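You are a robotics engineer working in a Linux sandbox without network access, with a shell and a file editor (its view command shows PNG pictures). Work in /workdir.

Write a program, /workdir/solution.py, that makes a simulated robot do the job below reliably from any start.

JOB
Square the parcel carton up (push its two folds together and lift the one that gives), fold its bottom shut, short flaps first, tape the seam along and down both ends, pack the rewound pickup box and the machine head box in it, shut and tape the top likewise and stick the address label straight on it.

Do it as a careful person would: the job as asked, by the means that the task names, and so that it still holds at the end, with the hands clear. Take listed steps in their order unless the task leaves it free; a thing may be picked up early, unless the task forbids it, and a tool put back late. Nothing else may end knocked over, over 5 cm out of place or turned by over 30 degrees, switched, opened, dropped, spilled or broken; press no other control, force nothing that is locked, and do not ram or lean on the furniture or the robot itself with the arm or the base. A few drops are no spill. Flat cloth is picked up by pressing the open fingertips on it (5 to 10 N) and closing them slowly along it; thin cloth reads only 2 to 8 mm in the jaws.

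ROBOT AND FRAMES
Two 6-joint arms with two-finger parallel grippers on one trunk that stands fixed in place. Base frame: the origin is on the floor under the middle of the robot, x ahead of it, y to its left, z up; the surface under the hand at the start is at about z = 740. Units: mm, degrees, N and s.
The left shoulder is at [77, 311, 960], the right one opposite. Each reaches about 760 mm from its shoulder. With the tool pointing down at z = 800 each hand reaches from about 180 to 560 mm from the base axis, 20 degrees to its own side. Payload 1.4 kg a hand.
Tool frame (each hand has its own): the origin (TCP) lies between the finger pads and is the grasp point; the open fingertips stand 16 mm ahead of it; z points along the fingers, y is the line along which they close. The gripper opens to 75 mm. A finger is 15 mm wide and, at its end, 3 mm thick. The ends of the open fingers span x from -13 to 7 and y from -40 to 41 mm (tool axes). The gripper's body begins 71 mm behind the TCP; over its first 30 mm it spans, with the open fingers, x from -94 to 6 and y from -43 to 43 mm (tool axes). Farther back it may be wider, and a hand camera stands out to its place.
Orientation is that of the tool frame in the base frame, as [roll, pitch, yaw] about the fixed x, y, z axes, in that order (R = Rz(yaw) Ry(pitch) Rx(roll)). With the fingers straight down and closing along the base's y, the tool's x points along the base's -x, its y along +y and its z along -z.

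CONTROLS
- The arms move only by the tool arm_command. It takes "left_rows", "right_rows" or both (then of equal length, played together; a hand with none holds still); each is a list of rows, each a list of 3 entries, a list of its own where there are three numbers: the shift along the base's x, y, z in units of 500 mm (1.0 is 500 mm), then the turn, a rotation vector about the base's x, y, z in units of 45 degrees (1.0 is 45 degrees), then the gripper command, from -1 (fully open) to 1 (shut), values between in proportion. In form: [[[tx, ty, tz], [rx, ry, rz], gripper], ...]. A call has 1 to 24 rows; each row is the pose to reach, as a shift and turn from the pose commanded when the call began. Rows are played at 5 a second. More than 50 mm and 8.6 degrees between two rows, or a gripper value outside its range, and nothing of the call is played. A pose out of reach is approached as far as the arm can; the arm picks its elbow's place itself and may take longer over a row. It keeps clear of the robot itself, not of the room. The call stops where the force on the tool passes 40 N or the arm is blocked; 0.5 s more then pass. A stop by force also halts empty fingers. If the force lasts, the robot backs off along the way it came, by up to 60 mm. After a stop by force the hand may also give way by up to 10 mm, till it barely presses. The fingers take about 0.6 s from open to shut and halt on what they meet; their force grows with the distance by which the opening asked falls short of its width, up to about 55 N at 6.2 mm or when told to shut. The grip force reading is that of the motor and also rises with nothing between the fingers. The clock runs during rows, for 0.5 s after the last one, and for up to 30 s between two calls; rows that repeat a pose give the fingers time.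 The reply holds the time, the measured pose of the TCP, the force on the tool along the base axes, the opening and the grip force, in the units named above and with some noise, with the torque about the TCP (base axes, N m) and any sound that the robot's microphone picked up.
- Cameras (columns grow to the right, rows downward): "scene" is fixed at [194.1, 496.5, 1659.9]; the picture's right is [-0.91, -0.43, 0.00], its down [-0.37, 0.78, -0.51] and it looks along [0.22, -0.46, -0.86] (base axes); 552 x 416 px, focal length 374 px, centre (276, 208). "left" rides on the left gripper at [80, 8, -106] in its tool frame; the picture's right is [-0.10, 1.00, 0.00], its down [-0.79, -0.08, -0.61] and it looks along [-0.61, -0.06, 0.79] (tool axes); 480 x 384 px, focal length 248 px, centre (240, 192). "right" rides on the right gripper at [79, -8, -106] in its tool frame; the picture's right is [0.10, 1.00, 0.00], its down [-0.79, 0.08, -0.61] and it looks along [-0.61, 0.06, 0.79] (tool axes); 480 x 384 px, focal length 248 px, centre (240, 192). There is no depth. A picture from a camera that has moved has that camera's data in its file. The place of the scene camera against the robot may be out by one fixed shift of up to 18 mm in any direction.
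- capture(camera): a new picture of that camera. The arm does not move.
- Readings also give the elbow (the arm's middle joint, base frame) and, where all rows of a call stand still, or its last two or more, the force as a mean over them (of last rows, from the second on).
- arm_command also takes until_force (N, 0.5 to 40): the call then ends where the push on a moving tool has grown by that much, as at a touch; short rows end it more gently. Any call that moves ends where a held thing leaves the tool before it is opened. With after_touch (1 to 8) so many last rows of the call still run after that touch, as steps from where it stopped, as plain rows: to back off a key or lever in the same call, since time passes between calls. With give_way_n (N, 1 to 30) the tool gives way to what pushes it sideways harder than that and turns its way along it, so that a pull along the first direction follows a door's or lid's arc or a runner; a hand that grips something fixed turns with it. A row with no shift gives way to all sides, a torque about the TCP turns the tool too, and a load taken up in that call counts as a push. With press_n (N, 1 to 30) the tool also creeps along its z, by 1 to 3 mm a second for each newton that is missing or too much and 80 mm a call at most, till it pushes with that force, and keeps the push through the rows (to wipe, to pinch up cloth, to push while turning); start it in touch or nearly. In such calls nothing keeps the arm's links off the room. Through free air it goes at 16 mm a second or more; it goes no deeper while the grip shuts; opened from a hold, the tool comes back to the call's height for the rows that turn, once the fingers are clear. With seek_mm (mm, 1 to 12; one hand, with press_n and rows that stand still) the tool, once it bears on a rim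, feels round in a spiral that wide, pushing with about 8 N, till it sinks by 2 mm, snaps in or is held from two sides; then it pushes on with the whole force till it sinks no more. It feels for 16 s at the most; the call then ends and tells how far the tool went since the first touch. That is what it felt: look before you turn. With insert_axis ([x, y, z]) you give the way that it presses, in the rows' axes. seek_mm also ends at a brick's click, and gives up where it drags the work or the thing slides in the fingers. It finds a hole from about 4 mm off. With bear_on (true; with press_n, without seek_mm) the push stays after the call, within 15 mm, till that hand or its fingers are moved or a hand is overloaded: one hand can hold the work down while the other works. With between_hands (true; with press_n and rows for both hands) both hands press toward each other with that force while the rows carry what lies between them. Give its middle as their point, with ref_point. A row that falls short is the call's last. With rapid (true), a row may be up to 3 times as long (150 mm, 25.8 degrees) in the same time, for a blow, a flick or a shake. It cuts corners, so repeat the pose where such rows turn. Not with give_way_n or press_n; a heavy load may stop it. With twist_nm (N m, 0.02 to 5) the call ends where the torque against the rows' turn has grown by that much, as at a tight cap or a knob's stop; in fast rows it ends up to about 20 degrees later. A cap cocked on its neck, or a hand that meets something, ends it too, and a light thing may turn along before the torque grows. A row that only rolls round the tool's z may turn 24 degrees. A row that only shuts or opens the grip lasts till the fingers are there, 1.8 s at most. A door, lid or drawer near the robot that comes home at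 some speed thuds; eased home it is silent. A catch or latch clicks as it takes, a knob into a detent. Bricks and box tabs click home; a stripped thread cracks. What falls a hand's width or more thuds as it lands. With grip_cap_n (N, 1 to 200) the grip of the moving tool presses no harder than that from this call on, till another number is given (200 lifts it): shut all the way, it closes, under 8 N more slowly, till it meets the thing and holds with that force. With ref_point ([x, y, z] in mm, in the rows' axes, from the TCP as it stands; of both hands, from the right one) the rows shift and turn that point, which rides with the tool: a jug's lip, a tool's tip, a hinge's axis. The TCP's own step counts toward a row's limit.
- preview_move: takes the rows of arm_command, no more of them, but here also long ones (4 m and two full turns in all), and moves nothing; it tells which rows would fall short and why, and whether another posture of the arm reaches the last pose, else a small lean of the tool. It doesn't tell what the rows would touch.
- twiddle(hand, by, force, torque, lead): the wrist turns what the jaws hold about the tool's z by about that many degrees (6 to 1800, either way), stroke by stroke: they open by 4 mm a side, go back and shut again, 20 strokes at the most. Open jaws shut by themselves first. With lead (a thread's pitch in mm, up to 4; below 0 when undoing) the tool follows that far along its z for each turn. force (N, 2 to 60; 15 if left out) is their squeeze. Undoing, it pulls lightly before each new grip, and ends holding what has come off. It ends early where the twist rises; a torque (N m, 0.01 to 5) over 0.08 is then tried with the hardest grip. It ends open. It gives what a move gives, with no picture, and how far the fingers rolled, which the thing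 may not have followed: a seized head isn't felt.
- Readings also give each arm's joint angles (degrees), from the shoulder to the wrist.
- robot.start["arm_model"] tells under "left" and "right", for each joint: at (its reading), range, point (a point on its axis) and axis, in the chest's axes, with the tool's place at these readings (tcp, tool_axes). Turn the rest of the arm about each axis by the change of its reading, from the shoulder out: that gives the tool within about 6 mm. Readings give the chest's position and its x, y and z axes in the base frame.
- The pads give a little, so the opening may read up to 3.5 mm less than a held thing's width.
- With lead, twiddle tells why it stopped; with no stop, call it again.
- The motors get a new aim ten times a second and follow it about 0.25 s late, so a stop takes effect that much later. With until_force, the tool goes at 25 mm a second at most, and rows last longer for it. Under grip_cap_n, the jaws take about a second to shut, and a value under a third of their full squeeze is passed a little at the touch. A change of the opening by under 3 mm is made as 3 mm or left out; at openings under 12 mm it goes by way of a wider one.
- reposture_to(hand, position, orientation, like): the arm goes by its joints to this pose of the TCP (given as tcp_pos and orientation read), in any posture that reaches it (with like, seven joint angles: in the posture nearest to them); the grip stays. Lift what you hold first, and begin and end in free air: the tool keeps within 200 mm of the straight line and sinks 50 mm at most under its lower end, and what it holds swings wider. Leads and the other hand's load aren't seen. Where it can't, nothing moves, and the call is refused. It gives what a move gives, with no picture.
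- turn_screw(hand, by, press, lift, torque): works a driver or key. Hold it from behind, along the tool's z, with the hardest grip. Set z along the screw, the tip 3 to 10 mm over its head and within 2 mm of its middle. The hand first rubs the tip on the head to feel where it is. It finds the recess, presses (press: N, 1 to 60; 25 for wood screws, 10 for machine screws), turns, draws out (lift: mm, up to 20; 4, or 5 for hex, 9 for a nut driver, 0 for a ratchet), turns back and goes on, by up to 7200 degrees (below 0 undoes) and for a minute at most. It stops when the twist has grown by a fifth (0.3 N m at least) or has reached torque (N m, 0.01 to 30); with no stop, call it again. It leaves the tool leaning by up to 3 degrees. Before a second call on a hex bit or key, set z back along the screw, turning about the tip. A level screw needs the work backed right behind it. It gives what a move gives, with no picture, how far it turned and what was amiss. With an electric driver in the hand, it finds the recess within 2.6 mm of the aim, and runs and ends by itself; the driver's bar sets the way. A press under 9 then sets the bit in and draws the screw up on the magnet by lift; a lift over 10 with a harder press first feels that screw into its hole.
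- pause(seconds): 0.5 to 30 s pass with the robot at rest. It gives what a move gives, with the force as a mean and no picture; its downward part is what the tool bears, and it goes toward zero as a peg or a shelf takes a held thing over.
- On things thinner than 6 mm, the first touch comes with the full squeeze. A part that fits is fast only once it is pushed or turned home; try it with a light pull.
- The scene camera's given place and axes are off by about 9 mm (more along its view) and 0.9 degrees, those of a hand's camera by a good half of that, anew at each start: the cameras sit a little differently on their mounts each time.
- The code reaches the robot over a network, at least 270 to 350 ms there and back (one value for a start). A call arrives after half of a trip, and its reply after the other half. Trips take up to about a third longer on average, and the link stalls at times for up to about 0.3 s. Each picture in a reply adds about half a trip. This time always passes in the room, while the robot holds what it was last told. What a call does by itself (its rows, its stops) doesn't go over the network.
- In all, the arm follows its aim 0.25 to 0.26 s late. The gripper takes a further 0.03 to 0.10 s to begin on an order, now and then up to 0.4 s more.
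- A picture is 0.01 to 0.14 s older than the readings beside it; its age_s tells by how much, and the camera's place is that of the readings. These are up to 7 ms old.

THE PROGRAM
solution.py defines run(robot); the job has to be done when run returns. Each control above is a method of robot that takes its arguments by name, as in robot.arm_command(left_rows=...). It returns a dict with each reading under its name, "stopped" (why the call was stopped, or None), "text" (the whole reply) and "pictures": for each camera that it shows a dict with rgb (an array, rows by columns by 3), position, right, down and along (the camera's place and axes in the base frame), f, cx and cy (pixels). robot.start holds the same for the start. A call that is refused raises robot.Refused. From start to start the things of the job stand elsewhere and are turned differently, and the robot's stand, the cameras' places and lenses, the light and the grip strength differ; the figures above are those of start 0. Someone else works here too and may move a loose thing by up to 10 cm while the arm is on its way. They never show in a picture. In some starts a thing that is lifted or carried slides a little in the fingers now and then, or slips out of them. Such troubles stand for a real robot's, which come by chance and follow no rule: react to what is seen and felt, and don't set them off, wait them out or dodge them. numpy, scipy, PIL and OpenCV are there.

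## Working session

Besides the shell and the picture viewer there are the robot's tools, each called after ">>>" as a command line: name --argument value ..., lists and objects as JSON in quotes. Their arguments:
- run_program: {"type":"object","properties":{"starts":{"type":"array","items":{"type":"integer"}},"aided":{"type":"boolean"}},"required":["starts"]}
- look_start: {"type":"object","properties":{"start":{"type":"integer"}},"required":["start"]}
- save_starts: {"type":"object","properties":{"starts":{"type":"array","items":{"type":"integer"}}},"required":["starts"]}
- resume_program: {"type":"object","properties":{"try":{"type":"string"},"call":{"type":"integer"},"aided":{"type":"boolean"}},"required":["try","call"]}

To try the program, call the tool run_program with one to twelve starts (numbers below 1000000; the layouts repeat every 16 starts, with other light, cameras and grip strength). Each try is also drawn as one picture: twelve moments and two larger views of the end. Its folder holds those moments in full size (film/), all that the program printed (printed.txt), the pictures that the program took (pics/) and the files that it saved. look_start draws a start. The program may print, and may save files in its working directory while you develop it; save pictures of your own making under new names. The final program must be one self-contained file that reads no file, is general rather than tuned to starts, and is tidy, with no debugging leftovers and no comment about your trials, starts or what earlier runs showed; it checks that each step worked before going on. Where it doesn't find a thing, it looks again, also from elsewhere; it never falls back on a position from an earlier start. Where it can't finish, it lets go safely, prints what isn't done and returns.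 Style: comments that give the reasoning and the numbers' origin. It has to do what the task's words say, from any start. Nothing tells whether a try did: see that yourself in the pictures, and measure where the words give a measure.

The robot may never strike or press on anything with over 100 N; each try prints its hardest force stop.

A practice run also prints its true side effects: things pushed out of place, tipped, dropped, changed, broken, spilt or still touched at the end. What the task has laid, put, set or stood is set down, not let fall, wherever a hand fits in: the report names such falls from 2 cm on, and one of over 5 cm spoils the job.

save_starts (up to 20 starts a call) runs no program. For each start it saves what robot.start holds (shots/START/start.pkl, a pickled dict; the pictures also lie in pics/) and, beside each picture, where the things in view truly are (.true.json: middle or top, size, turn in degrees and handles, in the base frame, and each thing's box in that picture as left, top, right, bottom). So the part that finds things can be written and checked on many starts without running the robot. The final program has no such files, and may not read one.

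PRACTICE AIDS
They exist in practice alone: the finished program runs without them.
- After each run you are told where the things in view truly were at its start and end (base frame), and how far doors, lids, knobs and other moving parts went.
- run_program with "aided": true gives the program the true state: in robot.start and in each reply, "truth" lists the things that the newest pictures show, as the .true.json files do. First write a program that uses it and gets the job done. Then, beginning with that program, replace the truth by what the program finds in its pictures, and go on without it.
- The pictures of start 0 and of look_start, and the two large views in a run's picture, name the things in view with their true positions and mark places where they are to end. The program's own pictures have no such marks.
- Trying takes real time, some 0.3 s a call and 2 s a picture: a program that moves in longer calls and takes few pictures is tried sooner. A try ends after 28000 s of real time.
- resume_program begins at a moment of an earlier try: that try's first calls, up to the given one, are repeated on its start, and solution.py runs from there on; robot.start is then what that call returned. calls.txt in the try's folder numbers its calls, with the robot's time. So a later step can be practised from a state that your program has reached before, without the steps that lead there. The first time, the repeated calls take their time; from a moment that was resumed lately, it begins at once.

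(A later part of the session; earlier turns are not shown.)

>>> run_program --starts '[160,161,162,164,165,166,167,170,171,172,173,175]'

```text
start 160: the program ran to its end; ended at 1400 s after 658 calls; force stops 0; side effects: none; picture: runs/099_start160/film.png
truly, at the start (base frame, mm): rewound pickup box middle [609.0, 105.0, 772.0], turned -174.0 degrees; parcel carton inside top [478.0, -128.0, 818.0], turned -108.0 degrees; machine head box middle [600.0, 194.0, 769.0], turned -174.0 degrees; address label middle [450.0, 134.0, 827.0], turned 96.0 degrees; parcel carton back bottom flap middle [389.0, -257.0, 751.0], turned to 0.0 degrees (shut 90.0, open 0.0); parcel carton front bottom flap middle [435.0, -114.0, 742.0], turned to 0.0 degrees (shut 90.0, open 0.0); parcel carton left bottom flap middle [450.0, -82.0, 748.0], turned to 0.0 degrees (shut 90.0, open 0.0); parcel carton back wall middle [474.0, -284.0, 751.0], turned to 178.0 degrees (shut 90.0, open 0.0); parcel carton left wall middle [531.0, -108.0, 748.0], turned to 2.0 degrees (shut 90.0, open 0.0); parcel carton back top flap middle [558.0, -311.0, 751.0], turned to 0.0 degrees (shut 90.0, open 0.0); parcel carton front top flap middle [605.0, -169.0, 742.0], turned to 0.0 degrees (shut 90.0, open 0.0); parcel carton left top flap middle [612.0, -134.0, 748.0], turned to 0.0 degrees (shut 90.0, open 0.0); label feeder middle [424.0, 132.0, 789.0], turned 96.0 degrees; olive work board middle [517.0, 141.0, 746.0], turned 96.0 degrees; red tape gun middle [528.0, -530.0, 769.0], turned 0.0 degrees
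truly, at the end (base frame, mm): address label middle [500.0, -120.0, 845.0], turned 172.0 degrees; red tape gun middle [525.0, -530.0, 769.0], turned 1.0 degrees; polishing cloth middle [546.0, -780.0, 758.0], its own corners [[480.0, -716.0, 741.0], [451.0, -796.0, 763.0], [602.0, -776.0, 741.0], [571.0, -674.0, 741.0]], 25% lying open; label feeder middle [418.0, 138.0, 789.0], turned 89.0 degrees; olive work board middle [517.0, 141.0, 746.0], turned 96.0 degrees; parcel carton front top flap middle [514.0, -127.0, 843.0], turned to 90.0 degrees (shut 90.0, open 0.0); parcel carton back top flap middle [437.0, -121.0, 843.0], turned to 89.9 degrees (shut 90.0, open 0.0); parcel carton back wall middle [399.0, -117.0, 792.0], turned to 90.3 degrees (shut 90.0, open 0.0)
truly, parts that move: parcel carton back bottom flap turns from 90 (shut) to 0 (open) degrees: 0 at the start, -15.8 to 90.3 on the way, 90 at the end; parcel carton front bottom flap turns from 90 (shut) to 0 (open) degrees: 0 at the start, -1.5 to 90.3 on the way, 90 at the end; parcel carton left bottom flap turns from 90 (shut) to 0 (open) degrees: 0 at the start, 0 to 134.8 on the way, 89.7 at the end; parcel carton back wall turns from 90 (shut) to 0 (open) degrees: 178 at the start, 45 to 178 on the way, 90.3 at the end; parcel carton left wall turns from 90 (shut) to 0 (open) degrees: 2 at the start, 2 to 135 on the way, 89.7 at the end; parcel carton back top flap turns from 90 (shut) to 0 (open) degrees: 0 at the start, -6.2 to 90.3 on the way, 89.9 at the end; parcel carton front top flap turns from 90 (shut) to 0 (open) degrees: 0 at the start, -12.6 to 90.3 on the way, 90 at the end; parcel carton left top flap turns from 90 (shut) to 0 (open) degrees: 0 at the start, 0 to 132.2 on the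 way, 89.7 at the end
59 s: turn gun
86 s: square up
211 s: stand up
257 s: flare far
288 s: fold short left
317 s: fold short right
348 s: shut
431 s: tape
560 s: check strip
586 s: swing
616 s: roll over
659 s: stand up
705 s: flare far
734 s: pack
771 s: pack
822 s: pack
856 s: pack
905 s: fold short left
932 s: fold short right
958 s: shut
1042 s: tape
1164 s: check strip
1193 s: stick label
1323 s: press label
1372 s: move gun
The parcel is packed, taped and labelled.

start 161: the program ran to its end; ended at 1405 s after 653 calls; force stops 0; side effects: none; picture: runs/099_start161/film.png
truly, at the start (base frame, mm): parcel carton middle [400.0, -219.0, 742.0], turned -83.0 degrees; rewound pickup box middle [526.0, 109.0, 772.0], turned -144.0 degrees; parcel carton inside top [356.0, -224.0, 818.0], turned -83.0 degrees; machine head box middle [473.0, 182.0, 769.0], turned -144.0 degrees; address label middle [374.0, 55.0, 827.0], turned 126.0 degrees; parcel carton left bottom flap middle [311.0, -195.0, 748.0], turned to 0.0 degrees (shut 90.0, open 0.0); parcel carton front bottom flap middle [312.0, -230.0, 742.0], turned to 0.0 degrees (shut 90.0, open 0.0); parcel carton left wall middle [395.0, -184.0, 748.0], turned to 2.0 degrees (shut 90.0, open 0.0); parcel carton left top flap middle [480.0, -173.0, 748.0], turned to 0.0 degrees (shut 90.0, open 0.0); parcel carton back bottom flap middle [331.0, -379.0, 751.0], turned to 0.0 degrees (shut 90.0, open 0.0); parcel carton front top flap middle [488.0, -207.0, 742.0], turned to 0.0 degrees (shut 90.0, open 0.0); parcel carton back wall middle [419.0, -367.0, 751.0], turned to 178.0 degrees (shut 90.0, open 0.0); label feeder middle [353.0, 40.0, 789.0], turned 126.0 degrees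; parcel carton back top flap middle [507.0, -356.0, 751.0], turned to 0.0 degrees (shut 90.0, open 0.0); olive work board middle [428.0, 94.0, 746.0], turned 126.0 degrees; carton leaflet middle [738.0, -289.0, 873.0], turned -91.0 degrees
truly, at the end (base frame, mm): parcel carton middle [422.0, -220.0, 792.0], turned -59.0 degrees; address label middle [400.0, -277.0, 845.0], turned -152.0 degrees; red tape gun middle [429.0, -629.0, 769.0], turned 23.0 degrees; polishing cloth middle [446.0, -880.0, 758.0], its own corners [[380.0, -816.0, 741.0], [351.0, -896.0, 763.0], [502.0, -876.0, 741.0], [471.0, -774.0, 741.0]], 25% lying open; label feeder middle [343.0, 58.0, 789.0], turned 121.0 degrees; parcel carton right wall middle [412.0, -356.0, 792.0], turned to 89.6 degrees (shut 90.0, open 0.0); olive work board middle [428.0, 94.0, 746.0], turned 126.0 degrees; parcel carton right top flap middle [393.0, -323.0, 839.0], turned to 89.7 degrees (shut 90.0, open 0.0); parcel carton back wall middle [290.0, -299.0, 792.0], turned to 90.4 degrees (shut 90.0, open 0.0); parcel carton back top flap middle [323.0, -279.0, 843.0], turned to 89.9 degrees (shut 90.0, open 0.0); parcel carton front top flap middle [389.0, -240.0, 843.0], turned to 90.0 degrees (shut 90.0, open 0.0)
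truly, parts that move: parcel carton left bottom flap turns from 90 (shut) to 0 (open) degrees: 0 at the start, 0 to 133.9 on the way, 89.7 at the end; parcel carton front bottom flap turns from 90 (shut) to 0 (open) degrees: 0 at the start, -1.5 to 90.3 on the way, 90 at the end; parcel carton left wall turns from 90 (shut) to 0 (open) degrees: 2 at the start, 2 to 135 on the way, 89.6 at the end; parcel carton left top flap turns from 90 (shut) to 0 (open) degrees: 0 at the start, 0 to 129 on the way, 89.7 at the end; parcel carton back bottom flap turns from 90 (shut) to 0 (open) degrees: 0 at the start, -32 to 90.3 on the way, 90 at the end; parcel carton front top flap turns from 90 (shut) to 0 (open) degrees: 0 at the start, -11.2 to 90.3 on the way, 90 at the end; parcel carton back wall turns from 90 (shut) to 0 (open) degrees: 178 at the start, 45 to 178 on the way, 90.4 at the end; parcel carton back top flap turns from 90 (shut) to 0 (open) degrees: 0 at the start, -4 to 90.3 on the way, 89.9 at the end
53 s: turn gun
78 s: square up
    Trouble: a fingertip has slipped over its fold
157 s: regroup
177 s: square up
258 s: stand up
313 s: flare far
342 s: fold short left
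373 s: fold short right
410 s: shut
500 s: tape
621 s: check strip
650 s: swing
682 s: roll over
729 s: stand up
766 s: flare far
797 s: pack
831 s: pack
888 s: pack
927 s: pack
986 s: fold short left
1014 s: fold short right
1047 s: shut
1132 s: tape
1251 s: check strip
1279 s: stick label
1334 s: press label
1378 s: move gun
The parcel is packed, taped and labelled.

start 162: the program ran to its end; ended at 1496 s after 682 calls; force stops 0; side effects: none; picture: runs/099_start162/film.png
truly, at the start (base frame, mm): rewound pickup box middle [447.0, 72.0, 772.0], turned 86.0 degrees; parcel carton inside top [395.0, -196.0, 818.0], turned -125.0 degrees; machine head box middle [537.0, 66.0, 769.0], turned 86.0 degrees; address label middle [502.0, 223.0, 827.0], turned -4.0 degrees; parcel carton front bottom flap middle [359.0, -170.0, 742.0], turned to 0.0 degrees (shut 90.0, open 0.0); parcel carton left bottom flap middle [382.0, -144.0, 748.0], turned to 0.0 degrees (shut 90.0, open 0.0); parcel carton back bottom flap middle [273.0, -294.0, 751.0], turned to 0.0 degrees (shut 90.0, open 0.0); parcel carton right bottom flap middle [256.0, -325.0, 744.0], turned to -0.0 degrees (shut 90.0, open 0.0); parcel carton left wall middle [451.0, -192.0, 748.0], turned to 2.0 degrees (shut 90.0, open 0.0); parcel carton back wall middle [346.0, -344.0, 751.0], turned to 178.0 degrees (shut 90.0, open 0.0); parcel carton right wall middle [326.0, -373.0, 744.0], turned to 2.0 degrees (shut 90.0, open 0.0); parcel carton left top flap middle [521.0, -241.0, 748.0], turned to 0.0 degrees (shut 90.0, open 0.0); parcel carton front top flap middle [504.0, -272.0, 742.0], turned to 0.0 degrees (shut 90.0, open 0.0); label feeder middle [504.0, 249.0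, 789.0], turned -4.0 degrees; parcel carton back top flap middle [419.0, -395.0, 751.0], turned to 0.0 degrees (shut 90.0, open 0.0); parcel carton right top flap middle [396.0, -422.0, 744.0], turned to -0.0 degrees (shut 90.0, open 0.0)
truly, at the end (base frame, mm): address label middle [310.0, -152.0, 845.0], turned -146.0 degrees; red tape gun middle [390.0, -569.0, 769.0], turned -10.0 degrees; label feeder middle [504.0, 249.0, 789.0], turned -4.0 degrees; polishing cloth middle [446.0, -830.0, 758.0], its own corners [[380.0, -766.0, 741.0], [351.0, -846.0, 763.0], [502.0, -826.0, 741.0], [471.0, -724.0, 741.0]], 25% lying open; parcel carton right wall middle [420.0, -261.0, 792.0], turned to 89.8 degrees (shut 90.0, open 0.0); olive work board middle [498.0, 157.0, 746.0], turned -4.0 degrees; parcel carton right top flap middle [398.0, -229.0, 839.0], turned to 89.8 degrees (shut 90.0, open 0.0); parcel carton back wall middle [293.0, -213.0, 792.0], turned to 90.2 degrees (shut 90.0, open 0.0); parcel carton back top flap middle [325.0, -191.0, 843.0], turned to 90.0 degrees (shut 90.0, open 0.0); parcel carton front top flap middle [388.0, -147.0, 843.0], turned to 90.1 degrees (shut 90.0, open 0.0); parcel carton left top flap middle [314.0, -108.0, 839.0], turned to 89.8 degrees (shut 90.0, open 0.0)
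truly, parts that move: parcel carton front bottom flap turns from 90 (shut) to 0 (open) degrees: 0 at the start, -1.5 to 90.3 on the way, 90.1 at the end; parcel carton left bottom flap turns from 90 (shut) to 0 (open) degrees: 0 at the start, 0 to 133.3 on the way, 89.7 at the end; parcel carton back bottom flap turns from 90 (shut) to 0 (open) degrees: 0 at the start, -24.8 to 90.3 on the way, 90 at the end; parcel carton right bottom flap turns from 90 (shut) to 0 (open) degrees: -0 at the start, -1.2 to 132.1 on the way, 89.7 at the end; parcel carton left wall turns from 90 (shut) to 0 (open) degrees: 2 at the start, 2 to 135 on the way, 89.8 at the end; parcel carton back wall turns from 90 (shut) to 0 (open) degrees: 178 at the start, 45 to 178 on the way, 90.2 at the end; parcel carton right wall turns from 90 (shut) to 0 (open) degrees: 2 at the start, 2 to 135 on the way, 89.8 at the end; parcel carton left top flap turns from 90 (shut) to 0 (open) degrees: 0 at the start, -0.1 to 128.5 on the way, 89.8 at the end
55 s: turn gun
83 s: square up
217 s: stand up
    Trouble: the right hand finds no free way
235 s: regroup
252 s: stand up
311 s: flare far
340 s: fold short left
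384 s: fold short right
419 s: shut
510 s: tape
626 s: check strip
652 s: swing
686 s: roll over
732 s: stand up
776 s: flare far
803 s: pack
    Trouble: stopped in row 5 (right hand): the held thing left the tool; the commanded pose is now the measured one
833 s: regroup
892 s: pack
952 s: pack
1006 s: pack
1066 s: fold short left
1101 s: fold short right
1134 s: shut
1220 s: tape
1340 s: check strip
1368 s: stick label
1416 s: press label
1469 s: move gun
The parcel is packed, taped and labelled.

start 164: the program ran to its end; ended at 1443 s after 671 calls; force stops 0; side effects: none; picture: runs/099_start164/film.png
truly, at the start (base frame, mm): parcel carton middle [458.0, -96.0, 742.0], turned -78.0 degrees; rewound pickup box middle [414.0, 144.0, 772.0], turned 111.0 degrees; parcel carton inside top [414.0, -105.0, 818.0], turned -78.0 degrees; machine head box middle [498.0, 176.0, 769.0], turned 111.0 degrees; address label middle [401.0, 305.0, 827.0], turned 21.0 degrees; label feeder middle [392.0, 329.0, 789.0], turned 21.0 degrees; parcel carton left bottom flap middle [368.0, -79.0, 748.0], turned to 0.0 degrees (shut 90.0, open 0.0); parcel carton front bottom flap middle [371.0, -114.0, 742.0], turned to 0.0 degrees (shut 90.0, open 0.0); olive work board middle [425.0, 242.0, 746.0], turned 21.0 degrees; parcel carton left wall middle [451.0, -61.0, 748.0], turned to 2.0 degrees (shut 90.0, open 0.0); parcel carton back bottom flap middle [402.0, -261.0, 751.0], turned to 0.0 degrees (shut 90.0, open 0.0); parcel carton left top flap middle [534.0, -44.0, 748.0], turned to 0.0 degrees (shut 90.0, open 0.0); parcel carton back wall middle [488.0, -242.0, 751.0], turned to 178.0 degrees (shut 90.0, open 0.0); parcel carton front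 top flap middle [545.0, -78.0, 742.0], turned to 0.0 degrees (shut 90.0, open 0.0); parcel carton back top flap middle [575.0, -224.0, 751.0], turned to 0.0 degrees (shut 90.0, open 0.0); red tape gun middle [441.0, -420.0, 769.0], turned -7.0 degrees
truly, at the end (base frame, mm): address label middle [352.0, -120.0, 845.0], turned -142.0 degrees; red tape gun middle [441.0, -418.0, 769.0], turned -8.0 degrees; label feeder middle [392.0, 329.0, 789.0], turned 21.0 degrees; parcel carton right wall middle [458.0, -213.0, 792.0], turned to 90.0 degrees (shut 90.0, open 0.0); parcel carton right top flap middle [435.0, -183.0, 839.0], turned to 89.9 degrees (shut 90.0, open 0.0); parcel carton back wall middle [329.0, -172.0, 792.0], turned to 90.0 degrees (shut 90.0, open 0.0); parcel carton back top flap middle [359.0, -149.0, 843.0], turned to 90.1 degrees (shut 90.0, open 0.0); olive work board middle [425.0, 242.0, 746.0], turned 21.0 degrees; parcel carton front top flap middle [420.0, -101.0, 843.0], turned to 90.2 degrees (shut 90.0, open 0.0); polishing cloth middle [497.0, -730.0, 758.0], its own corners [[435.0, -677.0, 741.0], [402.0, -746.0, 763.0], [552.0, -726.0, 741.0], [521.0, -624.0, 741.0]], 25% lying open; parcel carton left top flap middle [344.0, -67.0, 839.0], turned to 89.9 degrees (shut 90.0, open 0.0); parcel carton left wall middle [321.0, -37.0, 792.0], turned to 90.0 degrees (shut 90.0, open 0.0); carton leaflet middle [775.0, -234.0, 873.0], turned -85.0 degrees
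truly, parts that move: parcel carton left bottom flap turns from 90 (shut) to 0 (open) degrees: 0 at the start, 0 to 131.3 on the way, 89.7 at the end; parcel carton front bottom flap turns from 90 (shut) to 0 (open) degrees: 0 at the start, -1.5 to 90.3 on the way, 90 at the end; parcel carton left wall turns from 90 (shut) to 0 (open) degrees: 2 at the start, 2 to 135 on the way, 90 at the end; parcel carton back bottom flap turns from 90 (shut) to 0 (open) degrees: 0 at the start, -13.3 to 90.3 on the way, 90 at the end; parcel carton left top flap turns from 90 (shut) to 0 (open) degrees: 0 at the start, 0 to 127.9 on the way, 89.9 at the end; parcel carton back wall turns from 90 (shut) to 0 (open) degrees: 178 at the start, 45 to 178 on the way, 90 at the end; parcel carton front top flap turns from 90 (shut) to 0 (open) degrees: 0 at the start, -18.5 to 90.3 on the way, 90.2 at the end; parcel carton back top flap turns from 90 (shut) to 0 (open) degrees: 0 at the start, -26.5 to 90.3 on the way, 90.1 at the end
52 s: turn gun
83 s: square up
246 s: stand up
301 s: flare far
328 s: fold short left
359 s: fold short right
392 s: shut
480 s: tape
603 s: check strip
628 s: swing
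656 s: roll over
698 s: stand up
745 s: flare far
773 s: bring to spot
802 s: flare near
834 s: pack
    Moved: the rewound pickup box has been moved
848 s: pack
889 s: pack
945 s: pack
978 s: pack
1030 s: fold short left
1059 s: fold short right
1087 s: shut
1171 s: tape
1288 s: check strip
1315 s: stick label
1368 s: press label
1412 s: move gun
The parcel is packed, taped and labelled.

start 165: the program ran to its end; ended at 1306 s after 634 calls; force stops 0; side effects: none; picture: runs/099_start165/film.png
truly, at the start (base frame, mm): parcel carton middle [463.0, -134.0, 742.0], turned -86.0 degrees; rewound pickup box middle [504.0, 95.0, 772.0], turned 162.0 degrees; parcel carton inside top [418.0, -137.0, 818.0], turned -86.0 degrees; machine head box middle [532.0, 181.0, 769.0], turned 162.0 degrees; address label middle [370.0, 185.0, 827.0], turned 72.0 degrees; label feeder middle [345.0, 193.0, 789.0], turned 72.0 degrees; parcel carton front bottom flap middle [374.0, -141.0, 742.0], turned to 0.0 degrees (shut 90.0, open 0.0); parcel carton left bottom flap middle [375.0, -105.0, 748.0], turned to 0.0 degrees (shut 90.0, open 0.0); parcel carton back bottom flap middle [386.0, -290.0, 751.0], turned to 0.0 degrees (shut 90.0, open 0.0); olive work board middle [434.0, 165.0, 746.0], turned 72.0 degrees; parcel carton left wall middle [460.0, -99.0, 748.0], turned to 2.0 degrees (shut 90.0, open 0.0); parcel carton back wall middle [474.0, -283.0, 751.0], turned to 178.0 degrees (shut 90.0, open 0.0); parcel carton front top flap middle [551.0, -127.0, 742.0], turned to 0.0 degrees (shut 90.0, open 0.0); parcel carton left top flap middle [545.0, -92.0, 748.0], turned to 0.0 degrees (shut 90.0, open 0.0); parcel carton back top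 flap middle [563.0, -277.0, 751.0], turned to 0.0 degrees (shut 90.0, open 0.0); carton leaflet middle [778.0, -171.0, 873.0], turned -96.0 degrees
truly, at the end (base frame, mm): parcel carton middle [416.0, -102.0, 792.0], turned -54.0 degrees; address label middle [331.0, -154.0, 845.0], turned 34.0 degrees; red tape gun middle [517.0, -609.0, 769.0], turned -6.0 degrees; label feeder middle [346.0, 193.0, 789.0], turned 73.0 degrees; polishing cloth middle [496.0, -830.0, 758.0], its own corners [[430.0, -766.0, 741.0], [401.0, -846.0, 763.0], [552.0, -826.0, 741.0], [521.0, -724.0, 741.0]], 25% lying open; olive work board middle [434.0, 165.0, 746.0], turned 72.0 degrees; parcel carton left wall middle [289.0, -56.0, 792.0], turned to 89.7 degrees (shut 90.0, open 0.0); parcel carton left top flap middle [311.0, -87.0, 839.0], turned to 89.7 degrees (shut 90.0, open 0.0); parcel carton right top flap middle [397.0, -207.0, 839.0], turned to 89.7 degrees (shut 90.0, open 0.0); parcel carton front top flap middle [385.0, -124.0, 843.0], turned to 90.0 degrees (shut 90.0, open 0.0); parcel carton back wall middle [292.0, -192.0, 792.0], turned to 90.3 degrees (shut 90.0, open 0.0)
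truly, parts that move: parcel carton front bottom flap turns from 90 (shut) to 0 (open) degrees: 0 at the start, -1.5 to 90.3 on the way, 90 at the end; parcel carton left bottom flap turns from 90 (shut) to 0 (open) degrees: 0 at the start, 0 to 135.1 on the way, 89.7 at the end; parcel carton back bottom flap turns from 90 (shut) to 0 (open) degrees: 0 at the start, -13 to 90.3 on the way, 90 at the end; parcel carton left wall turns from 90 (shut) to 0 (open) degrees: 2 at the start, 2 to 135 on the way, 89.7 at the end; parcel carton back wall turns from 90 (shut) to 0 (open) degrees: 178 at the start, 45 to 178 on the way, 90.3 at the end; parcel carton front top flap turns from 90 (shut) to 0 (open) degrees: 0 at the start, -12.8 to 90.3 on the way, 90 at the end; parcel carton left top flap turns from 90 (shut) to 0 (open) degrees: 0 at the start, -1.5 to 130.9 on the way, 89.7 at the end; parcel carton back top flap turns from 90 (shut) to 0 (open) degrees: 0 at the start, -3.8 to 90.3 on the way, 90 at the end
60 s: turn gun
86 s: square up
188 s: stand up
235 s: flare far
263 s: fold short left
290 s: fold short right
324 s: shut
410 s: tape
529 s: check strip
554 s: swing
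583 s: roll over
622 s: stand up
668 s: flare far
694 s: pack
    Moved: the rewound pickup box has been moved
706 s: pack
739 s: pack
792 s: pack
822 s: pack
880 s: fold short left
915 s: fold short right
946 s: shut
1026 s: tape
1152 s: check strip
1180 s: stick label
1237 s: press label
1279 s: move gun
The parcel is packed, taped and labelled.

start 166: the program ran to its end; ended at 1364 s after 660 calls; force stops 0; side effects: none; picture: runs/099_start166/film.png
truly, at the start (base frame, mm): parcel carton middle [381.0, -53.0, 742.0], turned -95.0 degrees; rewound pickup box middle [420.0, 296.0, 772.0], turned 6.0 degrees; parcel carton inside top [337.0, -49.0, 818.0], turned -95.0 degrees; machine head box middle [429.0, 206.0, 769.0], turned 6.0 degrees; address label middle [579.0, 267.0, 827.0], turned -84.0 degrees; parcel carton front bottom flap middle [293.0, -45.0, 742.0], turned to 0.0 degrees (shut 90.0, open 0.0); parcel carton left bottom flap middle [300.0, -11.0, 748.0], turned to 0.0 degrees (shut 90.0, open 0.0); parcel carton left wall middle [384.0, -18.0, 748.0], turned to 2.0 degrees (shut 90.0, open 0.0); parcel carton back bottom flap middle [280.0, -195.0, 751.0], turned to 0.0 degrees (shut 90.0, open 0.0); parcel carton back wall middle [369.0, -202.0, 751.0], turned to 178.0 degrees (shut 90.0, open 0.0); parcel carton right bottom flap middle [281.0, -230.0, 744.0], turned to -0.0 degrees (shut 90.0, open 0.0); parcel carton right wall middle [366.0, -237.0, 744.0], turned to 2.0 degrees (shut 90.0, open 0.0); parcel carton front top flap middle [470.0, -60.0, 742.0], turned to 0.0 degrees (shut 90.0, open 0.0); parcel carton left top flap middle [469.0, -25.0, 748.0], turned to 0.0 degrees (shut 90.0, open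 0.0); parcel carton back top flap middle [458.0, -209.0, 751.0], turned to 0.0 degrees (shut 90.0, open 0.0); olive work board middle [512.0, 260.0, 746.0], turned -84.0 degrees
truly, at the end (base frame, mm): address label middle [396.0, -104.0, 845.0], turned -144.0 degrees; red tape gun middle [502.0, -443.0, 769.0], turned -14.0 degrees; parcel carton right wall middle [425.0, -198.0, 792.0], turned to 89.5 degrees (shut 90.0, open 0.0); polishing cloth middle [396.0, -680.0, 758.0], its own corners [[330.0, -616.0, 741.0], [302.0, -696.0, 763.0], [452.0, -676.0, 741.0], [421.0, -574.0, 741.0]], 25% lying open; parcel carton back wall middle [297.0, -154.0, 792.0], turned to 90.5 degrees (shut 90.0, open 0.0); parcel carton back top flap middle [328.0, -132.0, 843.0], turned to 90.0 degrees (shut 90.0, open 0.0); olive work board middle [512.0, 260.0, 746.0], turned -84.0 degrees; label feeder middle [605.0, 269.0, 789.0], turned -84.0 degrees; carton leaflet middle [691.0, -92.0, 873.0], turned -88.0 degrees
truly, parts that move: parcel carton front bottom flap turns from 90 (shut) to 0 (open) degrees: 0 at the start, -1.5 to 90.3 on the way, 90 at the end; parcel carton left bottom flap turns from 90 (shut) to 0 (open) degrees: 0 at the start, 0 to 133.9 on the way, 89.7 at the end; parcel carton left wall turns from 90 (shut) to 0 (open) degrees: 2 at the start, 2 to 135 on the way, 89.6 at the end; parcel carton back bottom flap turns from 90 (shut) to 0 (open) degrees: 0 at the start, -15.2 to 90.3 on the way, 90 at the end; parcel carton back wall turns from 90 (shut) to 0 (open) degrees: 178 at the start, 45 to 178 on the way, 90.5 at the end; parcel carton right bottom flap turns from 90 (shut) to 0 (open) degrees: -0 at the start, -0.5 to 133.8 on the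 way, 89.7 at the end; parcel carton right wall turns from 90 (shut) to 0 (open) degrees: 2 at the start, 2 to 135 on the way, 89.5 at the end; parcel carton front top flap turns from 90 (shut) to 0 (open) degrees: 0 at the start, -20.4 to 90.3 on the way, 90.2 at the end
58 s: turn gun
85 s: square up
187 s: stand up
240 s: flare far
266 s: fold short left
301 s: fold short right
335 s: shut
422 s: tape
546 s: check strip
569 s: swing
599 s: roll over
642 s: stand up
692 s: flare far
718 s: pack
767 s: pack
815 s: fold short left
848 s: fold short right
880 s: bring to spot
908 s: shut
992 s: tape
    Trouble: the tape has torn
1091 s: regroup
1094 s: tape
1210 s: check strip
1234 s: stick label
1285 s: press label
1339 s: move gun
    Moved: the gun has been moved
1343 s: move gun
The parcel is packed, taped and labelled.

start 167: the program ran to its end; ended at 1150 s after 571 calls; force stops 0; side effects: none; picture: runs/099_start167/film.png
truly, at the start (base frame, mm): parcel carton middle [463.0, -60.0, 742.0], turned -76.0 degrees; rewound pickup box middle [531.0, 327.0, 772.0], turned -8.0 degrees; parcel carton inside top [420.0, -71.0, 818.0], turned -76.0 degrees; machine head box middle [519.0, 238.0, 769.0], turned -8.0 degrees; address label middle [679.0, 261.0, 827.0], turned -98.0 degrees; parcel carton left bottom flap middle [372.0, -47.0, 748.0], turned to 0.0 degrees (shut 90.0, open 0.0); parcel carton front bottom flap middle [377.0, -82.0, 742.0], turned to 0.0 degrees (shut 90.0, open 0.0); parcel carton left wall middle [455.0, -26.0, 748.0], turned to 2.0 degrees (shut 90.0, open 0.0); parcel carton back bottom flap middle [415.0, -227.0, 751.0], turned to 0.0 degrees (shut 90.0, open 0.0); olive work board middle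 [612.0, 270.0, 746.0], turned -98.0 degrees; parcel carton back wall middle [501.0, -205.0, 751.0], turned to 178.0 degrees (shut 90.0, open 0.0); parcel carton left top flap middle [537.0, -4.0, 748.0], turned to 0.0 degrees (shut 90.0, open 0.0); parcel carton front top flap middle [549.0, -37.0, 742.0], turned to 0.0 degrees (shut 90.0, open 0.0); label feeder middle [705.0, 258.0, 789.0], turned -98.0 degrees; parcel carton back top flap middle [587.0, -183.0, 751.0], turned to 0.0 degrees (shut 90.0, open 0.0)
truly, at the end (base frame, mm): address label middle [394.0, -108.0, 845.0], turned -144.0 degrees; red tape gun middle [478.0, -392.0, 769.0], turned 6.0 degrees; parcel carton right wall middle [425.0, -200.0, 792.0], turned to 89.7 degrees (shut 90.0, open 0.0); parcel carton right top flap middle [402.0, -169.0, 839.0], turned to 89.9 degrees (shut 90.0, open 0.0); parcel carton back wall middle [296.0, -156.0, 792.0], turned to 90.3 degrees (shut 90.0, open 0.0); polishing cloth middle [496.0, -680.0, 758.0], its own corners [[430.0, -616.0, 741.0], [402.0, -696.0, 763.0], [552.0, -676.0, 741.0], [521.0, -574.0, 741.0]], 25% lying open; parcel carton back top flap middle [327.0, -134.0, 843.0], turned to 90.0 degrees (shut 90.0, open 0.0); parcel carton front top flap middle [388.0, -87.0, 843.0], turned to 90.2 degrees (shut 90.0, open 0.0); parcel carton left top flap middle [314.0, -51.0, 839.0], turned to 89.9 degrees (shut 90.0, open 0.0); parcel carton left wall middle [291.0, -21.0, 792.0], turned to 89.7 degrees (shut 90.0, open 0.0); olive work board middle [612.0, 270.0, 746.0], turned -98.0 degrees; carton leaflet middle [780.0, -161.0, 873.0], turned -85.0 degrees; label feeder middle [705.0, 258.0, 789.0], turned -98.0 degrees
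truly, parts that move: parcel carton left bottom flap turns from 90 (shut) to 0 (open) degrees: 0 at the start, 0 to 132.1 on the way, 89.7 at the end; parcel carton front bottom flap turns from 90 (shut) to 0 (open) degrees: 0 at the start, -1.5 to 90.3 on the way, 90 at the end; parcel carton left wall turns from 90 (shut) to 0 (open) degrees: 2 at the start, 2 to 135 on the way, 89.7 at the end; parcel carton back bottom flap turns from 90 (shut) to 0 (open) degrees: 0 at the start, -16.2 to 90.3 on the way, 90 at the end; parcel carton back wall turns from 90 (shut) to 0 (open) degrees: 178 at the start, 45 to 178 on the way, 90.3 at the end; parcel carton left top flap turns from 90 (shut) to 0 (open) degrees: 0 at the start, -1.2 to 127.6 on the way, 89.9 at the end; parcel carton front top flap turns from 90 (shut) to 0 (open) degrees: 0 at the start, -19.9 to 90.3 on the way, 90.2 at the end; parcel carton back top flap turns from 90 (shut) to 0 (open) degrees: 0 at the start, -6.2 to 90.3 on the way, 90 at the end
52 s: turn gun
76 s: square up
151 s: stand up
204 s: flare far
231 s: fold short left
261 s: fold short right
290 s: shut
374 s: tape
489 s: check strip
514 s: swing
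544 s: roll over
582 s: stand up
625 s: flare far
650 s: pack
695 s: pack
740 s: fold short left
768 s: fold short right
794 s: bring to spot
821 s: shut
901 s: tape
1013 s: check strip
1036 s: stick label
1082 s: press label
1127 s: move gun
The parcel is packed, taped and labelled.

start 170: the program ran to its end; ended at 1459 s after 678 calls; force stops 0; side effects: none; picture: runs/099_start170/film.png
truly, at the start (base frame, mm): rewound pickup box middle [610.0, 256.0, 772.0], turned -147.0 degrees; parcel carton inside top [360.0, -75.0, 818.0], turned -86.0 degrees; machine head box middle [561.0, 332.0, 769.0], turned -147.0 degrees; address label middle [456.0, 210.0, 827.0], turned 123.0 degrees; parcel carton left bottom flap middle [317.0, -43.0, 748.0], turned to 0.0 degrees (shut 90.0, open 0.0); parcel carton front bottom flap middle [316.0, -78.0, 742.0], turned to 0.0 degrees (shut 90.0, open 0.0); parcel carton left wall middle [402.0, -36.0, 748.0], turned to 2.0 degrees (shut 90.0, open 0.0); parcel carton back bottom flap middle [327.0, -228.0, 751.0], turned to 0.0 degrees (shut 90.0, open 0.0); parcel carton left top flap middle [486.0, -30.0, 748.0], turned to 0.0 degrees (shut 90.0, open 0.0); parcel carton back wall middle [416.0, -221.0, 751.0], turned to 178.0 degrees (shut 90.0, open 0.0); parcel carton front top flap middle [493.0, -64.0, 742.0], turned to 0.0 degrees (shut 90.0, open 0.0); label feeder middle [434.0, 196.0, 789.0], turned 123.0 degrees; parcel carton back top flap middle [504.0, -214.0, 751.0], turned to 0.0 degrees (shut 90.0, open 0.0); olive work board middle [512.0, 246.0, 746.0], turned 123.0 degrees
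truly, at the end (base frame, mm): parcel carton middle [527.0, -111.0, 792.0], turned -98.0 degrees; address label middle [482.0, -66.0, 845.0], turned 171.0 degrees; red tape gun middle [375.0, -521.0, 769.0], turned -3.0 degrees; label feeder middle [421.0, 202.0, 789.0], turned 114.0 degrees; polishing cloth middle [447.0, -730.0, 758.0], its own corners [[380.0, -666.0, 741.0], [352.0, -746.0, 763.0], [502.0, -726.0, 741.0], [471.0, -624.0, 741.0]], 25% lying open; olive work board middle [512.0, 246.0, 746.0], turned 123.0 degrees; parcel carton right wall middle [436.0, -212.0, 792.0], turned to 89.5 degrees (shut 90.0, open 0.0); parcel carton left wall middle [466.0, 10.0, 792.0], turned to 89.5 degrees (shut 90.0, open 0.0); parcel carton left top flap middle [461.0, -28.0, 839.0], turned to 89.9 degrees (shut 90.0, open 0.0); parcel carton right top flap middle [441.0, -174.0, 839.0], turned to 89.9 degrees (shut 90.0, open 0.0); parcel carton back top flap middle [413.0, -97.0, 843.0], turned to 90.0 degrees (shut 90.0, open 0.0); parcel carton back wall middle [375.0, -91.0, 792.0], turned to 90.5 degrees (shut 90.0, open 0.0); parcel carton front top flap middle [490.0, -106.0, 843.0], turned to 90.2 degrees (shut 90.0, open 0.0)
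truly, parts that move: parcel carton left bottom flap turns from 90 (shut) to 0 (open) degrees: 0 at the start, 0 to 134.4 on the way, 89.7 at the end; parcel carton front bottom flap turns from 90 (shut) to 0 (open) degrees: 0 at the start, -1.5 to 90.3 on the way, 90 at the end; parcel carton left wall turns from 90 (shut) to 0 (open) degrees: 2 at the start, 2 to 135 on the way, 89.5 at the end; parcel carton back bottom flap turns from 90 (shut) to 0 (open) degrees: 0 at the start, -15.6 to 90.3 on the way, 90 at the end; parcel carton left top flap turns from 90 (shut) to 0 (open) degrees: 0 at the start, 0 to 128.7 on the way, 89.9 at the end; parcel carton back wall turns from 90 (shut) to 0 (open) degrees: 178 at the start, 45 to 178 on the way, 90.5 at the end; parcel carton front top flap turns from 90 (shut) to 0 (open) degrees: 0 at the start, -19.9 to 90.3 on the way, 90.2 at the end; parcel carton back top flap turns from 90 (shut) to 0 (open) degrees: 0 at the start, -6.1 to 90.3 on the way, 90 at the end
54 s: turn gun
83 s: square up
216 s: stand up
269 s: flare far
298 s: fold short left
327 s: fold short right
356 s: shut
444 s: tape
568 s: check strip
592 s: swing
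625 s: roll over
666 s: stand up
714 s: flare far
741 s: pack
778 s: pack
829 s: pack
    Trouble: stopped in row 11 (left hand): the held thing left the tool; the commanded pose is now the measured one
857 s: regroup
876 s: pack
927 s: fold short left
956 s: fold short right
990 s: bring to spot
1020 s: shut
1106 s: tape
1228 s: check strip
1256 s: stick label
1383 s: press label
1432 s: move gun
The parcel is packed, taped and labelled.

start 171: the program ran to its end; ended at 1263 s after 592 calls; force stops 0; side effects: none; picture: runs/099_start171/film.png
truly, at the start (base frame, mm): rewound pickup box middle [510.0, 300.0, 772.0], turned -98.0 degrees; parcel carton inside top [420.0, -112.0, 818.0], turned -110.0 degrees; machine head box middle [421.0, 312.0, 769.0], turned -98.0 degrees; address label middle [445.0, 152.0, 827.0], turned 172.0 degrees; parcel carton front bottom flap middle [378.0, -97.0, 742.0], turned to 0.0 degrees (shut 90.0, open 0.0); parcel carton back bottom flap middle [327.0, -238.0, 751.0], turned to 0.0 degrees (shut 90.0, open 0.0); parcel carton left bottom flap middle [394.0, -65.0, 748.0], turned to 0.0 degrees (shut 90.0, open 0.0); parcel carton back wall middle [410.0, -268.0, 751.0], turned to 178.0 degrees (shut 90.0, open 0.0); parcel carton left wall middle [474.0, -94.0, 748.0], turned to 2.0 degrees (shut 90.0, open 0.0); parcel carton front top flap middle [545.0, -158.0, 742.0], turned to 0.0 degrees (shut 90.0, open 0.0); parcel carton back top flap middle [494.0, -298.0, 751.0], turned to 0.0 degrees (shut 90.0, open 0.0); parcel carton left top flap middle [553.0, -123.0, 748.0], turned to 0.0 degrees (shut 90.0, open 0.0); label feeder middle [441.0, 126.0, 789.0], turned 172.0 degrees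; olive work board middle [454.0, 218.0, 746.0], turned 172.0 degrees; red tape gun middle [453.0, -508.0, 769.0], turned 12.0 degrees
truly, at the end (base frame, mm): parcel carton middle [437.0, -81.0, 792.0], turned -52.0 degrees; address label middle [400.0, -117.0, 845.0], turned -143.0 degrees; red tape gun middle [452.0, -509.0, 769.0], turned 12.0 degrees; polishing cloth middle [497.0, -730.0, 758.0], its own corners [[430.0, -666.0, 741.0], [402.0, -746.0, 763.0], [552.0, -726.0, 741.0], [521.0, -624.0, 741.0]], 25% lying open; label feeder middle [437.0, 135.0, 789.0], turned 166.0 degrees; olive work board middle [454.0, 218.0, 746.0], turned 172.0 degrees; parcel carton right wall middle [446.0, -217.0, 792.0], turned to 89.6 degrees (shut 90.0, open 0.0); parcel carton right top flap middle [422.0, -187.0, 839.0], turned to 89.8 degrees (shut 90.0, open 0.0); parcel carton back wall middle [317.0, -177.0, 792.0], turned to 90.4 degrees (shut 90.0, open 0.0); parcel carton back top flap middle [347.0, -153.0, 843.0], turned to 90.0 degrees (shut 90.0, open 0.0); parcel carton left wall middle [308.0, -41.0, 792.0], turned to 89.6 degrees (shut 90.0, open 0.0); parcel carton left top flap middle [332.0, -71.0, 839.0], turned to 89.8 degrees (shut 90.0, open 0.0); parcel carton front top flap middle [407.0, -105.0, 843.0], turned to 90.1 degrees (shut 90.0, open 0.0)
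truly, parts that move: parcel carton front bottom flap turns from 90 (shut) to 0 (open) degrees: 0 at the start, -1.5 to 90.3 on the way, 90 at the end; parcel carton back bottom flap turns from 90 (shut) to 0 (open) degrees: 0 at the start, -16.2 to 90.3 on the way, 90 at the end; parcel carton left bottom flap turns from 90 (shut) to 0 (open) degrees: 0 at the start, 0 to 137.1 on the way, 89.7 at the end; parcel carton back wall turns from 90 (shut) to 0 (open) degrees: 178 at the start, 45 to 178 on the way, 90.4 at the end; parcel carton left wall turns from 90 (shut) to 0 (open) degrees: 2 at the start, 2 to 135 on the way, 89.6 at the end; parcel carton front top flap turns from 90 (shut) to 0 (open) degrees: 0 at the start, -21.7 to 90.3 on the way, 90.1 at the end; parcel carton back top flap turns from 90 (shut) to 0 (open) degrees: 0 at the start, -6.3 to 90.3 on the way, 90 at the end; parcel carton left top flap turns from 90 (shut) to 0 (open) degrees: 0 at the start, -0.8 to 131.9 on the way, 89.8 at the end
54 s: turn gun
81 s: square up
193 s: stand up
240 s: flare far
268 s: fold short left
296 s: fold short right
325 s: shut
410 s: tape
534 s: check strip
560 s: swing
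589 s: roll over
630 s: stand up
673 s: flare far
700 s: pack
758 s: pack
790 s: pack
842 s: fold short left
870 s: fold short right
896 s: shut
980 s: tape
1107 s: check strip
1133 s: stick label
1192 s: press label
1238 s: move gun
The parcel is packed, taped and labelled.

start 172: the program ran to its end; ended at 1420 s after 644 calls; force stops 0; side effects: none; picture: runs/099_start172/film.png
truly, at the start (base frame, mm): rewound pickup box middle [421.0, -23.0, 772.0], turned 131.0 degrees; parcel carton inside top [343.0, -240.0, 818.0], turned -90.0 degrees; machine head box middle [490.0, 36.0, 769.0], turned 131.0 degrees; address label middle [354.0, 124.0, 827.0], turned 41.0 degrees; parcel carton front bottom flap middle [299.0, -240.0, 742.0], turned to 0.0 degrees (shut 90.0, open 0.0); parcel carton left bottom flap middle [303.0, -205.0, 748.0], turned to 0.0 degrees (shut 90.0, open 0.0); parcel carton back bottom flap middle [299.0, -390.0, 751.0], turned to 0.0 degrees (shut 90.0, open 0.0); parcel carton left wall middle [388.0, -205.0, 748.0], turned to 2.0 degrees (shut 90.0, open 0.0); parcel carton back wall middle [388.0, -390.0, 751.0], turned to 178.0 degrees (shut 90.0, open 0.0); parcel carton left top flap middle [473.0, -205.0, 748.0], turned to 0.0 degrees (shut 90.0, open 0.0); parcel carton front top flap middle [477.0, -240.0, 742.0], turned to 0.0 degrees (shut 90.0, open 0.0); label feeder middle [337.0, 143.0, 789.0], turned 41.0 degrees; parcel carton back top flap middle [477.0, -390.0, 751.0], turned to 0.0 degrees (shut 90.0, open 0.0); olive work board middle [398.0, 73.0, 746.0], turned 41.0 degrees; red tape gun middle [428.0, -630.0, 769.0], turned 0.0 degrees
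truly, at the end (base frame, mm): parcel carton middle [419.0, -218.0, 792.0], turned -62.0 degrees; address label middle [324.0, -269.0, 845.0], turned 28.0 degrees; red tape gun middle [427.0, -628.0, 769.0], turned 0.0 degrees; label feeder middle [337.0, 143.0, 789.0], turned 41.0 degrees; polishing cloth middle [446.0, -880.0, 758.0], its own corners [[380.0, -816.0, 741.0], [351.0, -896.0, 763.0], [502.0, -876.0, 741.0], [471.0, -774.0, 741.0]], 25% lying open; olive work board middle [398.0, 73.0, 746.0], turned 41.0 degrees; parcel carton right top flap middle [385.0, -319.0, 839.0], turned to 89.8 degrees (shut 90.0, open 0.0); parcel carton back wall middle [283.0, -290.0, 792.0], turned to 90.3 degrees (shut 90.0, open 0.0); parcel carton back top flap middle [317.0, -272.0, 843.0], turned to 90.1 degrees (shut 90.0, open 0.0); parcel carton front top flap middle [385.0, -236.0, 843.0], turned to 90.1 degrees (shut 90.0, open 0.0)
truly, parts that move: parcel carton front bottom flap turns from 90 (shut) to 0 (open) degrees: 0 at the start, -1.2 to 90.3 on the way, 90 at the end; parcel carton left bottom flap turns from 90 (shut) to 0 (open) degrees: 0 at the start, 0 to 134.2 on the way, 89.7 at the end; parcel carton back bottom flap turns from 90 (shut) to 0 (open) degrees: 0 at the start, -33.8 to 90.3 on the way, 90 at the end; parcel carton left wall turns from 90 (shut) to 0 (open) degrees: 2 at the start, 2 to 135 on the way, 89.7 at the end; parcel carton back wall turns from 90 (shut) to 0 (open) degrees: 178 at the start, 45 to 178 on the way, 90.3 at the end; parcel carton left top flap turns from 90 (shut) to 0 (open) degrees: 0 at the start, 0 to 130.3 on the way, 89.8 at the end; parcel carton front top flap turns from 90 (shut) to 0 (open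) degrees: 0 at the start, -11.6 to 90.3 on the way, 90.1 at the end; parcel carton back top flap turns from 90 (shut) to 0 (open) degrees: 0 at the start, -4.2 to 90.3 on the way, 90.1 at the end
57 s: turn gun
84 s: square up
225 s: stand up
281 s: flare far
311 s: fold short left
342 s: fold short right
378 s: shut
466 s: tape
    Trouble: the roller has left the seam
561 s: regroup
562 s: tape
689 s: check strip
719 s: swing
749 s: roll over
792 s: stand up
827 s: flare far
860 s: pack
913 s: pack
971 s: fold short left
1000 s: fold short right
1033 s: shut
1120 s: tape
1250 s: check strip
1278 s: stick label
1348 s: press label
1393 s: move gun
The parcel is packed, taped and labelled.

start 173: the program ran to its end; ended at 1395 s after 652 calls; force stops 0; side effects: none; picture: runs/099_start173/film.png
truly, at the start (base frame, mm): parcel carton middle [493.0, -21.0, 742.0], turned -90.0 degrees; rewound pickup box middle [606.0, 382.0, 772.0], turned -90.0 degrees; parcel carton inside top [448.0, -21.0, 818.0], turned -90.0 degrees; machine head box middle [516.0, 382.0, 769.0], turned -90.0 degrees; address label middle [561.0, 227.0, 827.0], turned 180.0 degrees; parcel carton front bottom flap middle [404.0, -21.0, 742.0], turned to 0.0 degrees (shut 90.0, open 0.0); parcel carton left bottom flap middle [408.0, 14.0, 748.0], turned to 0.0 degrees (shut 90.0, open 0.0); parcel carton back bottom flap middle [404.0, -171.0, 751.0], turned to 0.0 degrees (shut 90.0, open 0.0); parcel carton left wall middle [493.0, 14.0, 748.0], turned to 2.0 degrees (shut 90.0, open 0.0); parcel carton back wall middle [493.0, -171.0, 751.0], turned to 178.0 degrees (shut 90.0, open 0.0); parcel carton left top flap middle [578.0, 14.0, 748.0], turned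 to 0.0 degrees (shut 90.0, open 0.0); parcel carton front top flap middle [582.0, -21.0, 742.0], turned to 0.0 degrees (shut 90.0, open 0.0); parcel carton back top flap middle [581.0, -171.0, 751.0], turned to 0.0 degrees (shut 90.0, open 0.0); label feeder middle [561.0, 201.0, 789.0], turned 180.0 degrees
truly, at the end (base frame, mm): address label middle [453.0, -120.0, 845.0], turned -139.0 degrees; red tape gun middle [560.0, -465.0, 769.0], turned -8.0 degrees; polishing cloth middle [596.0, -680.0, 758.0], its own corners [[530.0, -616.0, 741.0], [501.0, -696.0, 763.0], [652.0, -676.0, 741.0], [621.0, -574.0, 741.0]], 25% lying open; parcel carton right top flap middle [478.0, -190.0, 839.0], turned to 89.8 degrees (shut 90.0, open 0.0); parcel carton back top flap middle [400.0, -159.0, 843.0], turned to 90.0 degrees (shut 90.0, open 0.0); label feeder middle [561.0, 201.0, 789.0], turned 180.0 degrees; olive work board middle [561.0, 294.0, 746.0], turned 180.0 degrees; parcel carton front top flap middle [459.0, -109.0, 843.0], turned to 90.2 degrees (shut 90.0, open 0.0); parcel carton left top flap middle [382.0, -78.0, 839.0], turned to 89.8 degrees (shut 90.0, open 0.0); parcel carton left wall middle [357.0, -49.0, 792.0], turned to 90.0 degrees (shut 90.0, open 0.0)
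truly, parts that move: parcel carton front bottom flap turns from 90 (shut) to 0 (open) degrees: 0 at the start, -1.5 to 90.3 on the way, 90 at the end; parcel carton left bottom flap turns from 90 (shut) to 0 (open) degrees: 0 at the start, 0 to 135.8 on the way, 89.7 at the end; parcel carton back bottom flap turns from 90 (shut) to 0 (open) degrees: 0 at the start, -16.4 to 90.3 on the way, 90 at the end; parcel carton left wall turns from 90 (shut) to 0 (open) degrees: 2 at the start, 2 to 135 on the way, 90 at the end; parcel carton back wall turns from 90 (shut) to 0 (open) degrees: 178 at the start, 45 to 178 on the way, 90 at the end; parcel carton left top flap turns from 90 (shut) to 0 (open) degrees: 0 at the start, -0.1 to 129.9 on the way, 89.8 at the end; parcel carton front top flap turns from 90 (shut) to 0 (open) degrees: 0 at the start, -12.6 to 90.3 on the way, 90.2 at the end; parcel carton back top flap turns from 90 (shut) to 0 (open) degrees: 0 at the start, -26.1 to 90.3 on the way, 90 at the end
58 s: turn gun
85 s: square up
238 s: stand up
290 s: flare far
318 s: fold short left
350 s: fold short right
381 s: shut
468 s: tape
592 s: check strip
617 s: swing
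647 s: roll over
689 s: stand up
738 s: flare far
765 s: pack
797 s: pack
851 s: flare near
881 s: pack
922 s: pack
978 s: fold short left
1006 s: fold short right
1034 s: shut
1121 s: tape
1242 s: check strip
1268 s: stick label
1323 s: press label
1368 s: move gun
The parcel is packed, taped and labelled.

start 175: the program ran to its end; ended at 1228 s after 596 calls; force stops 0; side effects: none; picture: runs/099_start175/film.png
truly, at the start (base frame, mm): parcel carton middle [468.0, -90.0, 742.0], turned -68.0 degrees; rewound pickup box middle [516.0, 191.0, 772.0], turned 80.0 degrees; parcel carton inside top [427.0, -107.0, 818.0], turned -68.0 degrees; machine head box middle [604.0, 175.0, 769.0], turned 80.0 degrees; address label middle [588.0, 335.0, 827.0], turned -10.0 degrees; parcel carton left bottom flap middle [376.0, -89.0, 748.0], turned to 0.0 degrees (shut 90.0, open 0.0); parcel carton front bottom flap middle [386.0, -123.0, 742.0], turned to 0.0 degrees (shut 90.0, open 0.0); parcel carton left wall middle [455.0, -57.0, 748.0], turned to 2.0 degrees (shut 90.0, open 0.0); parcel carton back bottom flap middle [442.0, -262.0, 751.0], turned to 0.0 degrees (shut 90.0, open 0.0); olive work board middle [576.0, 270.0, 746.0], turned -10.0 degrees; parcel carton back wall middle [524.0, -229.0, 751.0], turned to 178.0 degrees (shut 90.0, open 0.0); label feeder middle [593.0, 361.0, 789.0], turned -10.0 degrees; parcel carton left top flap middle [533.0, -25.0, 748.0], turned to 0.0 degrees (shut 90.0, open 0.0); parcel carton front top flap middle [550.0, -57.0, 742.0], turned to 0.0 degrees (shut 90.0, open 0.0); parcel carton back top flap middle [606.0, -195.0, 751.0], turned to 0.0 degrees (shut 90.0, open 0.0)
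truly, at the end (base frame, mm): parcel carton middle [435.0, -90.0, 792.0], turned -55.0 degrees; address label middle [327.0, -121.0, 845.0], turned -147.0 degrees; red tape gun middle [547.0, -473.0, 769.0], turned -5.0 degrees; polishing cloth middle [546.0, -680.0, 758.0], its own corners [[480.0, -616.0, 741.0], [451.0, -696.0, 763.0], [602.0, -676.0, 741.0], [571.0, -574.0, 741.0]], 25% lying open; parcel carton right top flap middle [414.0, -195.0, 839.0], turned to 89.7 degrees (shut 90.0, open 0.0); parcel carton back top flap middle [340.0, -157.0, 843.0], turned to 90.0 degrees (shut 90.0, open 0.0); label feeder middle [593.0, 361.0, 789.0], turned -10.0 degrees; olive work board middle [576.0, 270.0, 746.0], turned -10.0 degrees; parcel carton front top flap middle [403.0, -112.0, 843.0], turned to 90.0 degrees (shut 90.0, open 0.0); parcel carton left wall middle [308.0, -43.0, 792.0], turned to 89.7 degrees (shut 90.0, open 0.0); parcel carton left top flap middle [330.0, -74.0, 839.0], turned to 89.7 degrees (shut 90.0, open 0.0)
truly, parts that move: parcel carton left bottom flap turns from 90 (shut) to 0 (open) degrees: 0 at the start, 0 to 131.8 on the way, 89.7 at the end; parcel carton front bottom flap turns from 90 (shut) to 0 (open) degrees: 0 at the start, -1.5 to 90.3 on the way, 90 at the end; parcel carton left wall turns from 90 (shut) to 0 (open) degrees: 2 at the start, 2 to 135 on the way, 89.7 at the end; parcel carton back bottom flap turns from 90 (shut) to 0 (open) degrees: 0 at the start, -18.3 to 90.3 on the way, 90 at the end; parcel carton back wall turns from 90 (shut) to 0 (open) degrees: 178 at the start, 45 to 178 on the way, 90.3 at the end; parcel carton left top flap turns from 90 (shut) to 0 (open) degrees: 0 at the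 start, -0.3 to 129.7 on the way, 89.7 at the end; parcel carton front top flap turns from 90 (shut) to 0 (open) degrees: 0 at the start, -16.9 to 90.3 on the way, 90 at the end; parcel carton back top flap turns from 90 (shut) to 0 (open) degrees: 0 at the start, -5.9 to 90.3 on the way, 90 at the end
50 s: turn gun
77 s: square up
179 s: stand up
229 s: flare far
257 s: fold short left
286 s: fold short right
314 s: shut
399 s: tape
519 s: check strip
545 s: swing
576 s: roll over
617 s: stand up
662 s: flare far
688 s: pack
740 s: pack
774 s: pack
825 s: fold short left
852 s: fold short right
884 s: shut
964 s: tape
1084 s: check strip
1112 s: stick label
1160 s: press label
1202 s: move gun
The parcel is packed, taped and labelled.
```

```bash
cd /workdir
ls runs/099_start160 runs/099_start160/film; python -c "
from PIL import Image; import glob
for f in ['runs/099_start160/film.png']+sorted(glob.glob('runs/099_start160/film/*'))[-3:]: print(f,Image.open(f).size)"; cat runs/099_start160/printed.txt | tail -3
```

```text
runs/099_start160:
calls.txt
film
film.png
pics
printed.txt
solution.py

runs/099_start160/film:
00_0s.png
01_142s.png
02_297s.png
03_560s.png
04_781s.png
05_905s.png
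06_939s.png
07_1116s.png
08_1249s.png
09_1342s.png
10_1372s.png
11_1400s.png
runs/099_start160/film.png (1280, 1000)
runs/099_start160/film/09_1342s.png (640, 400)
runs/099_start160/film/10_1372s.png (640, 400)
runs/099_start160/film/11_1400s.png (640, 400)
1323 s: press label
1372 s: move gun
The parcel is packed, taped and labelled.
```

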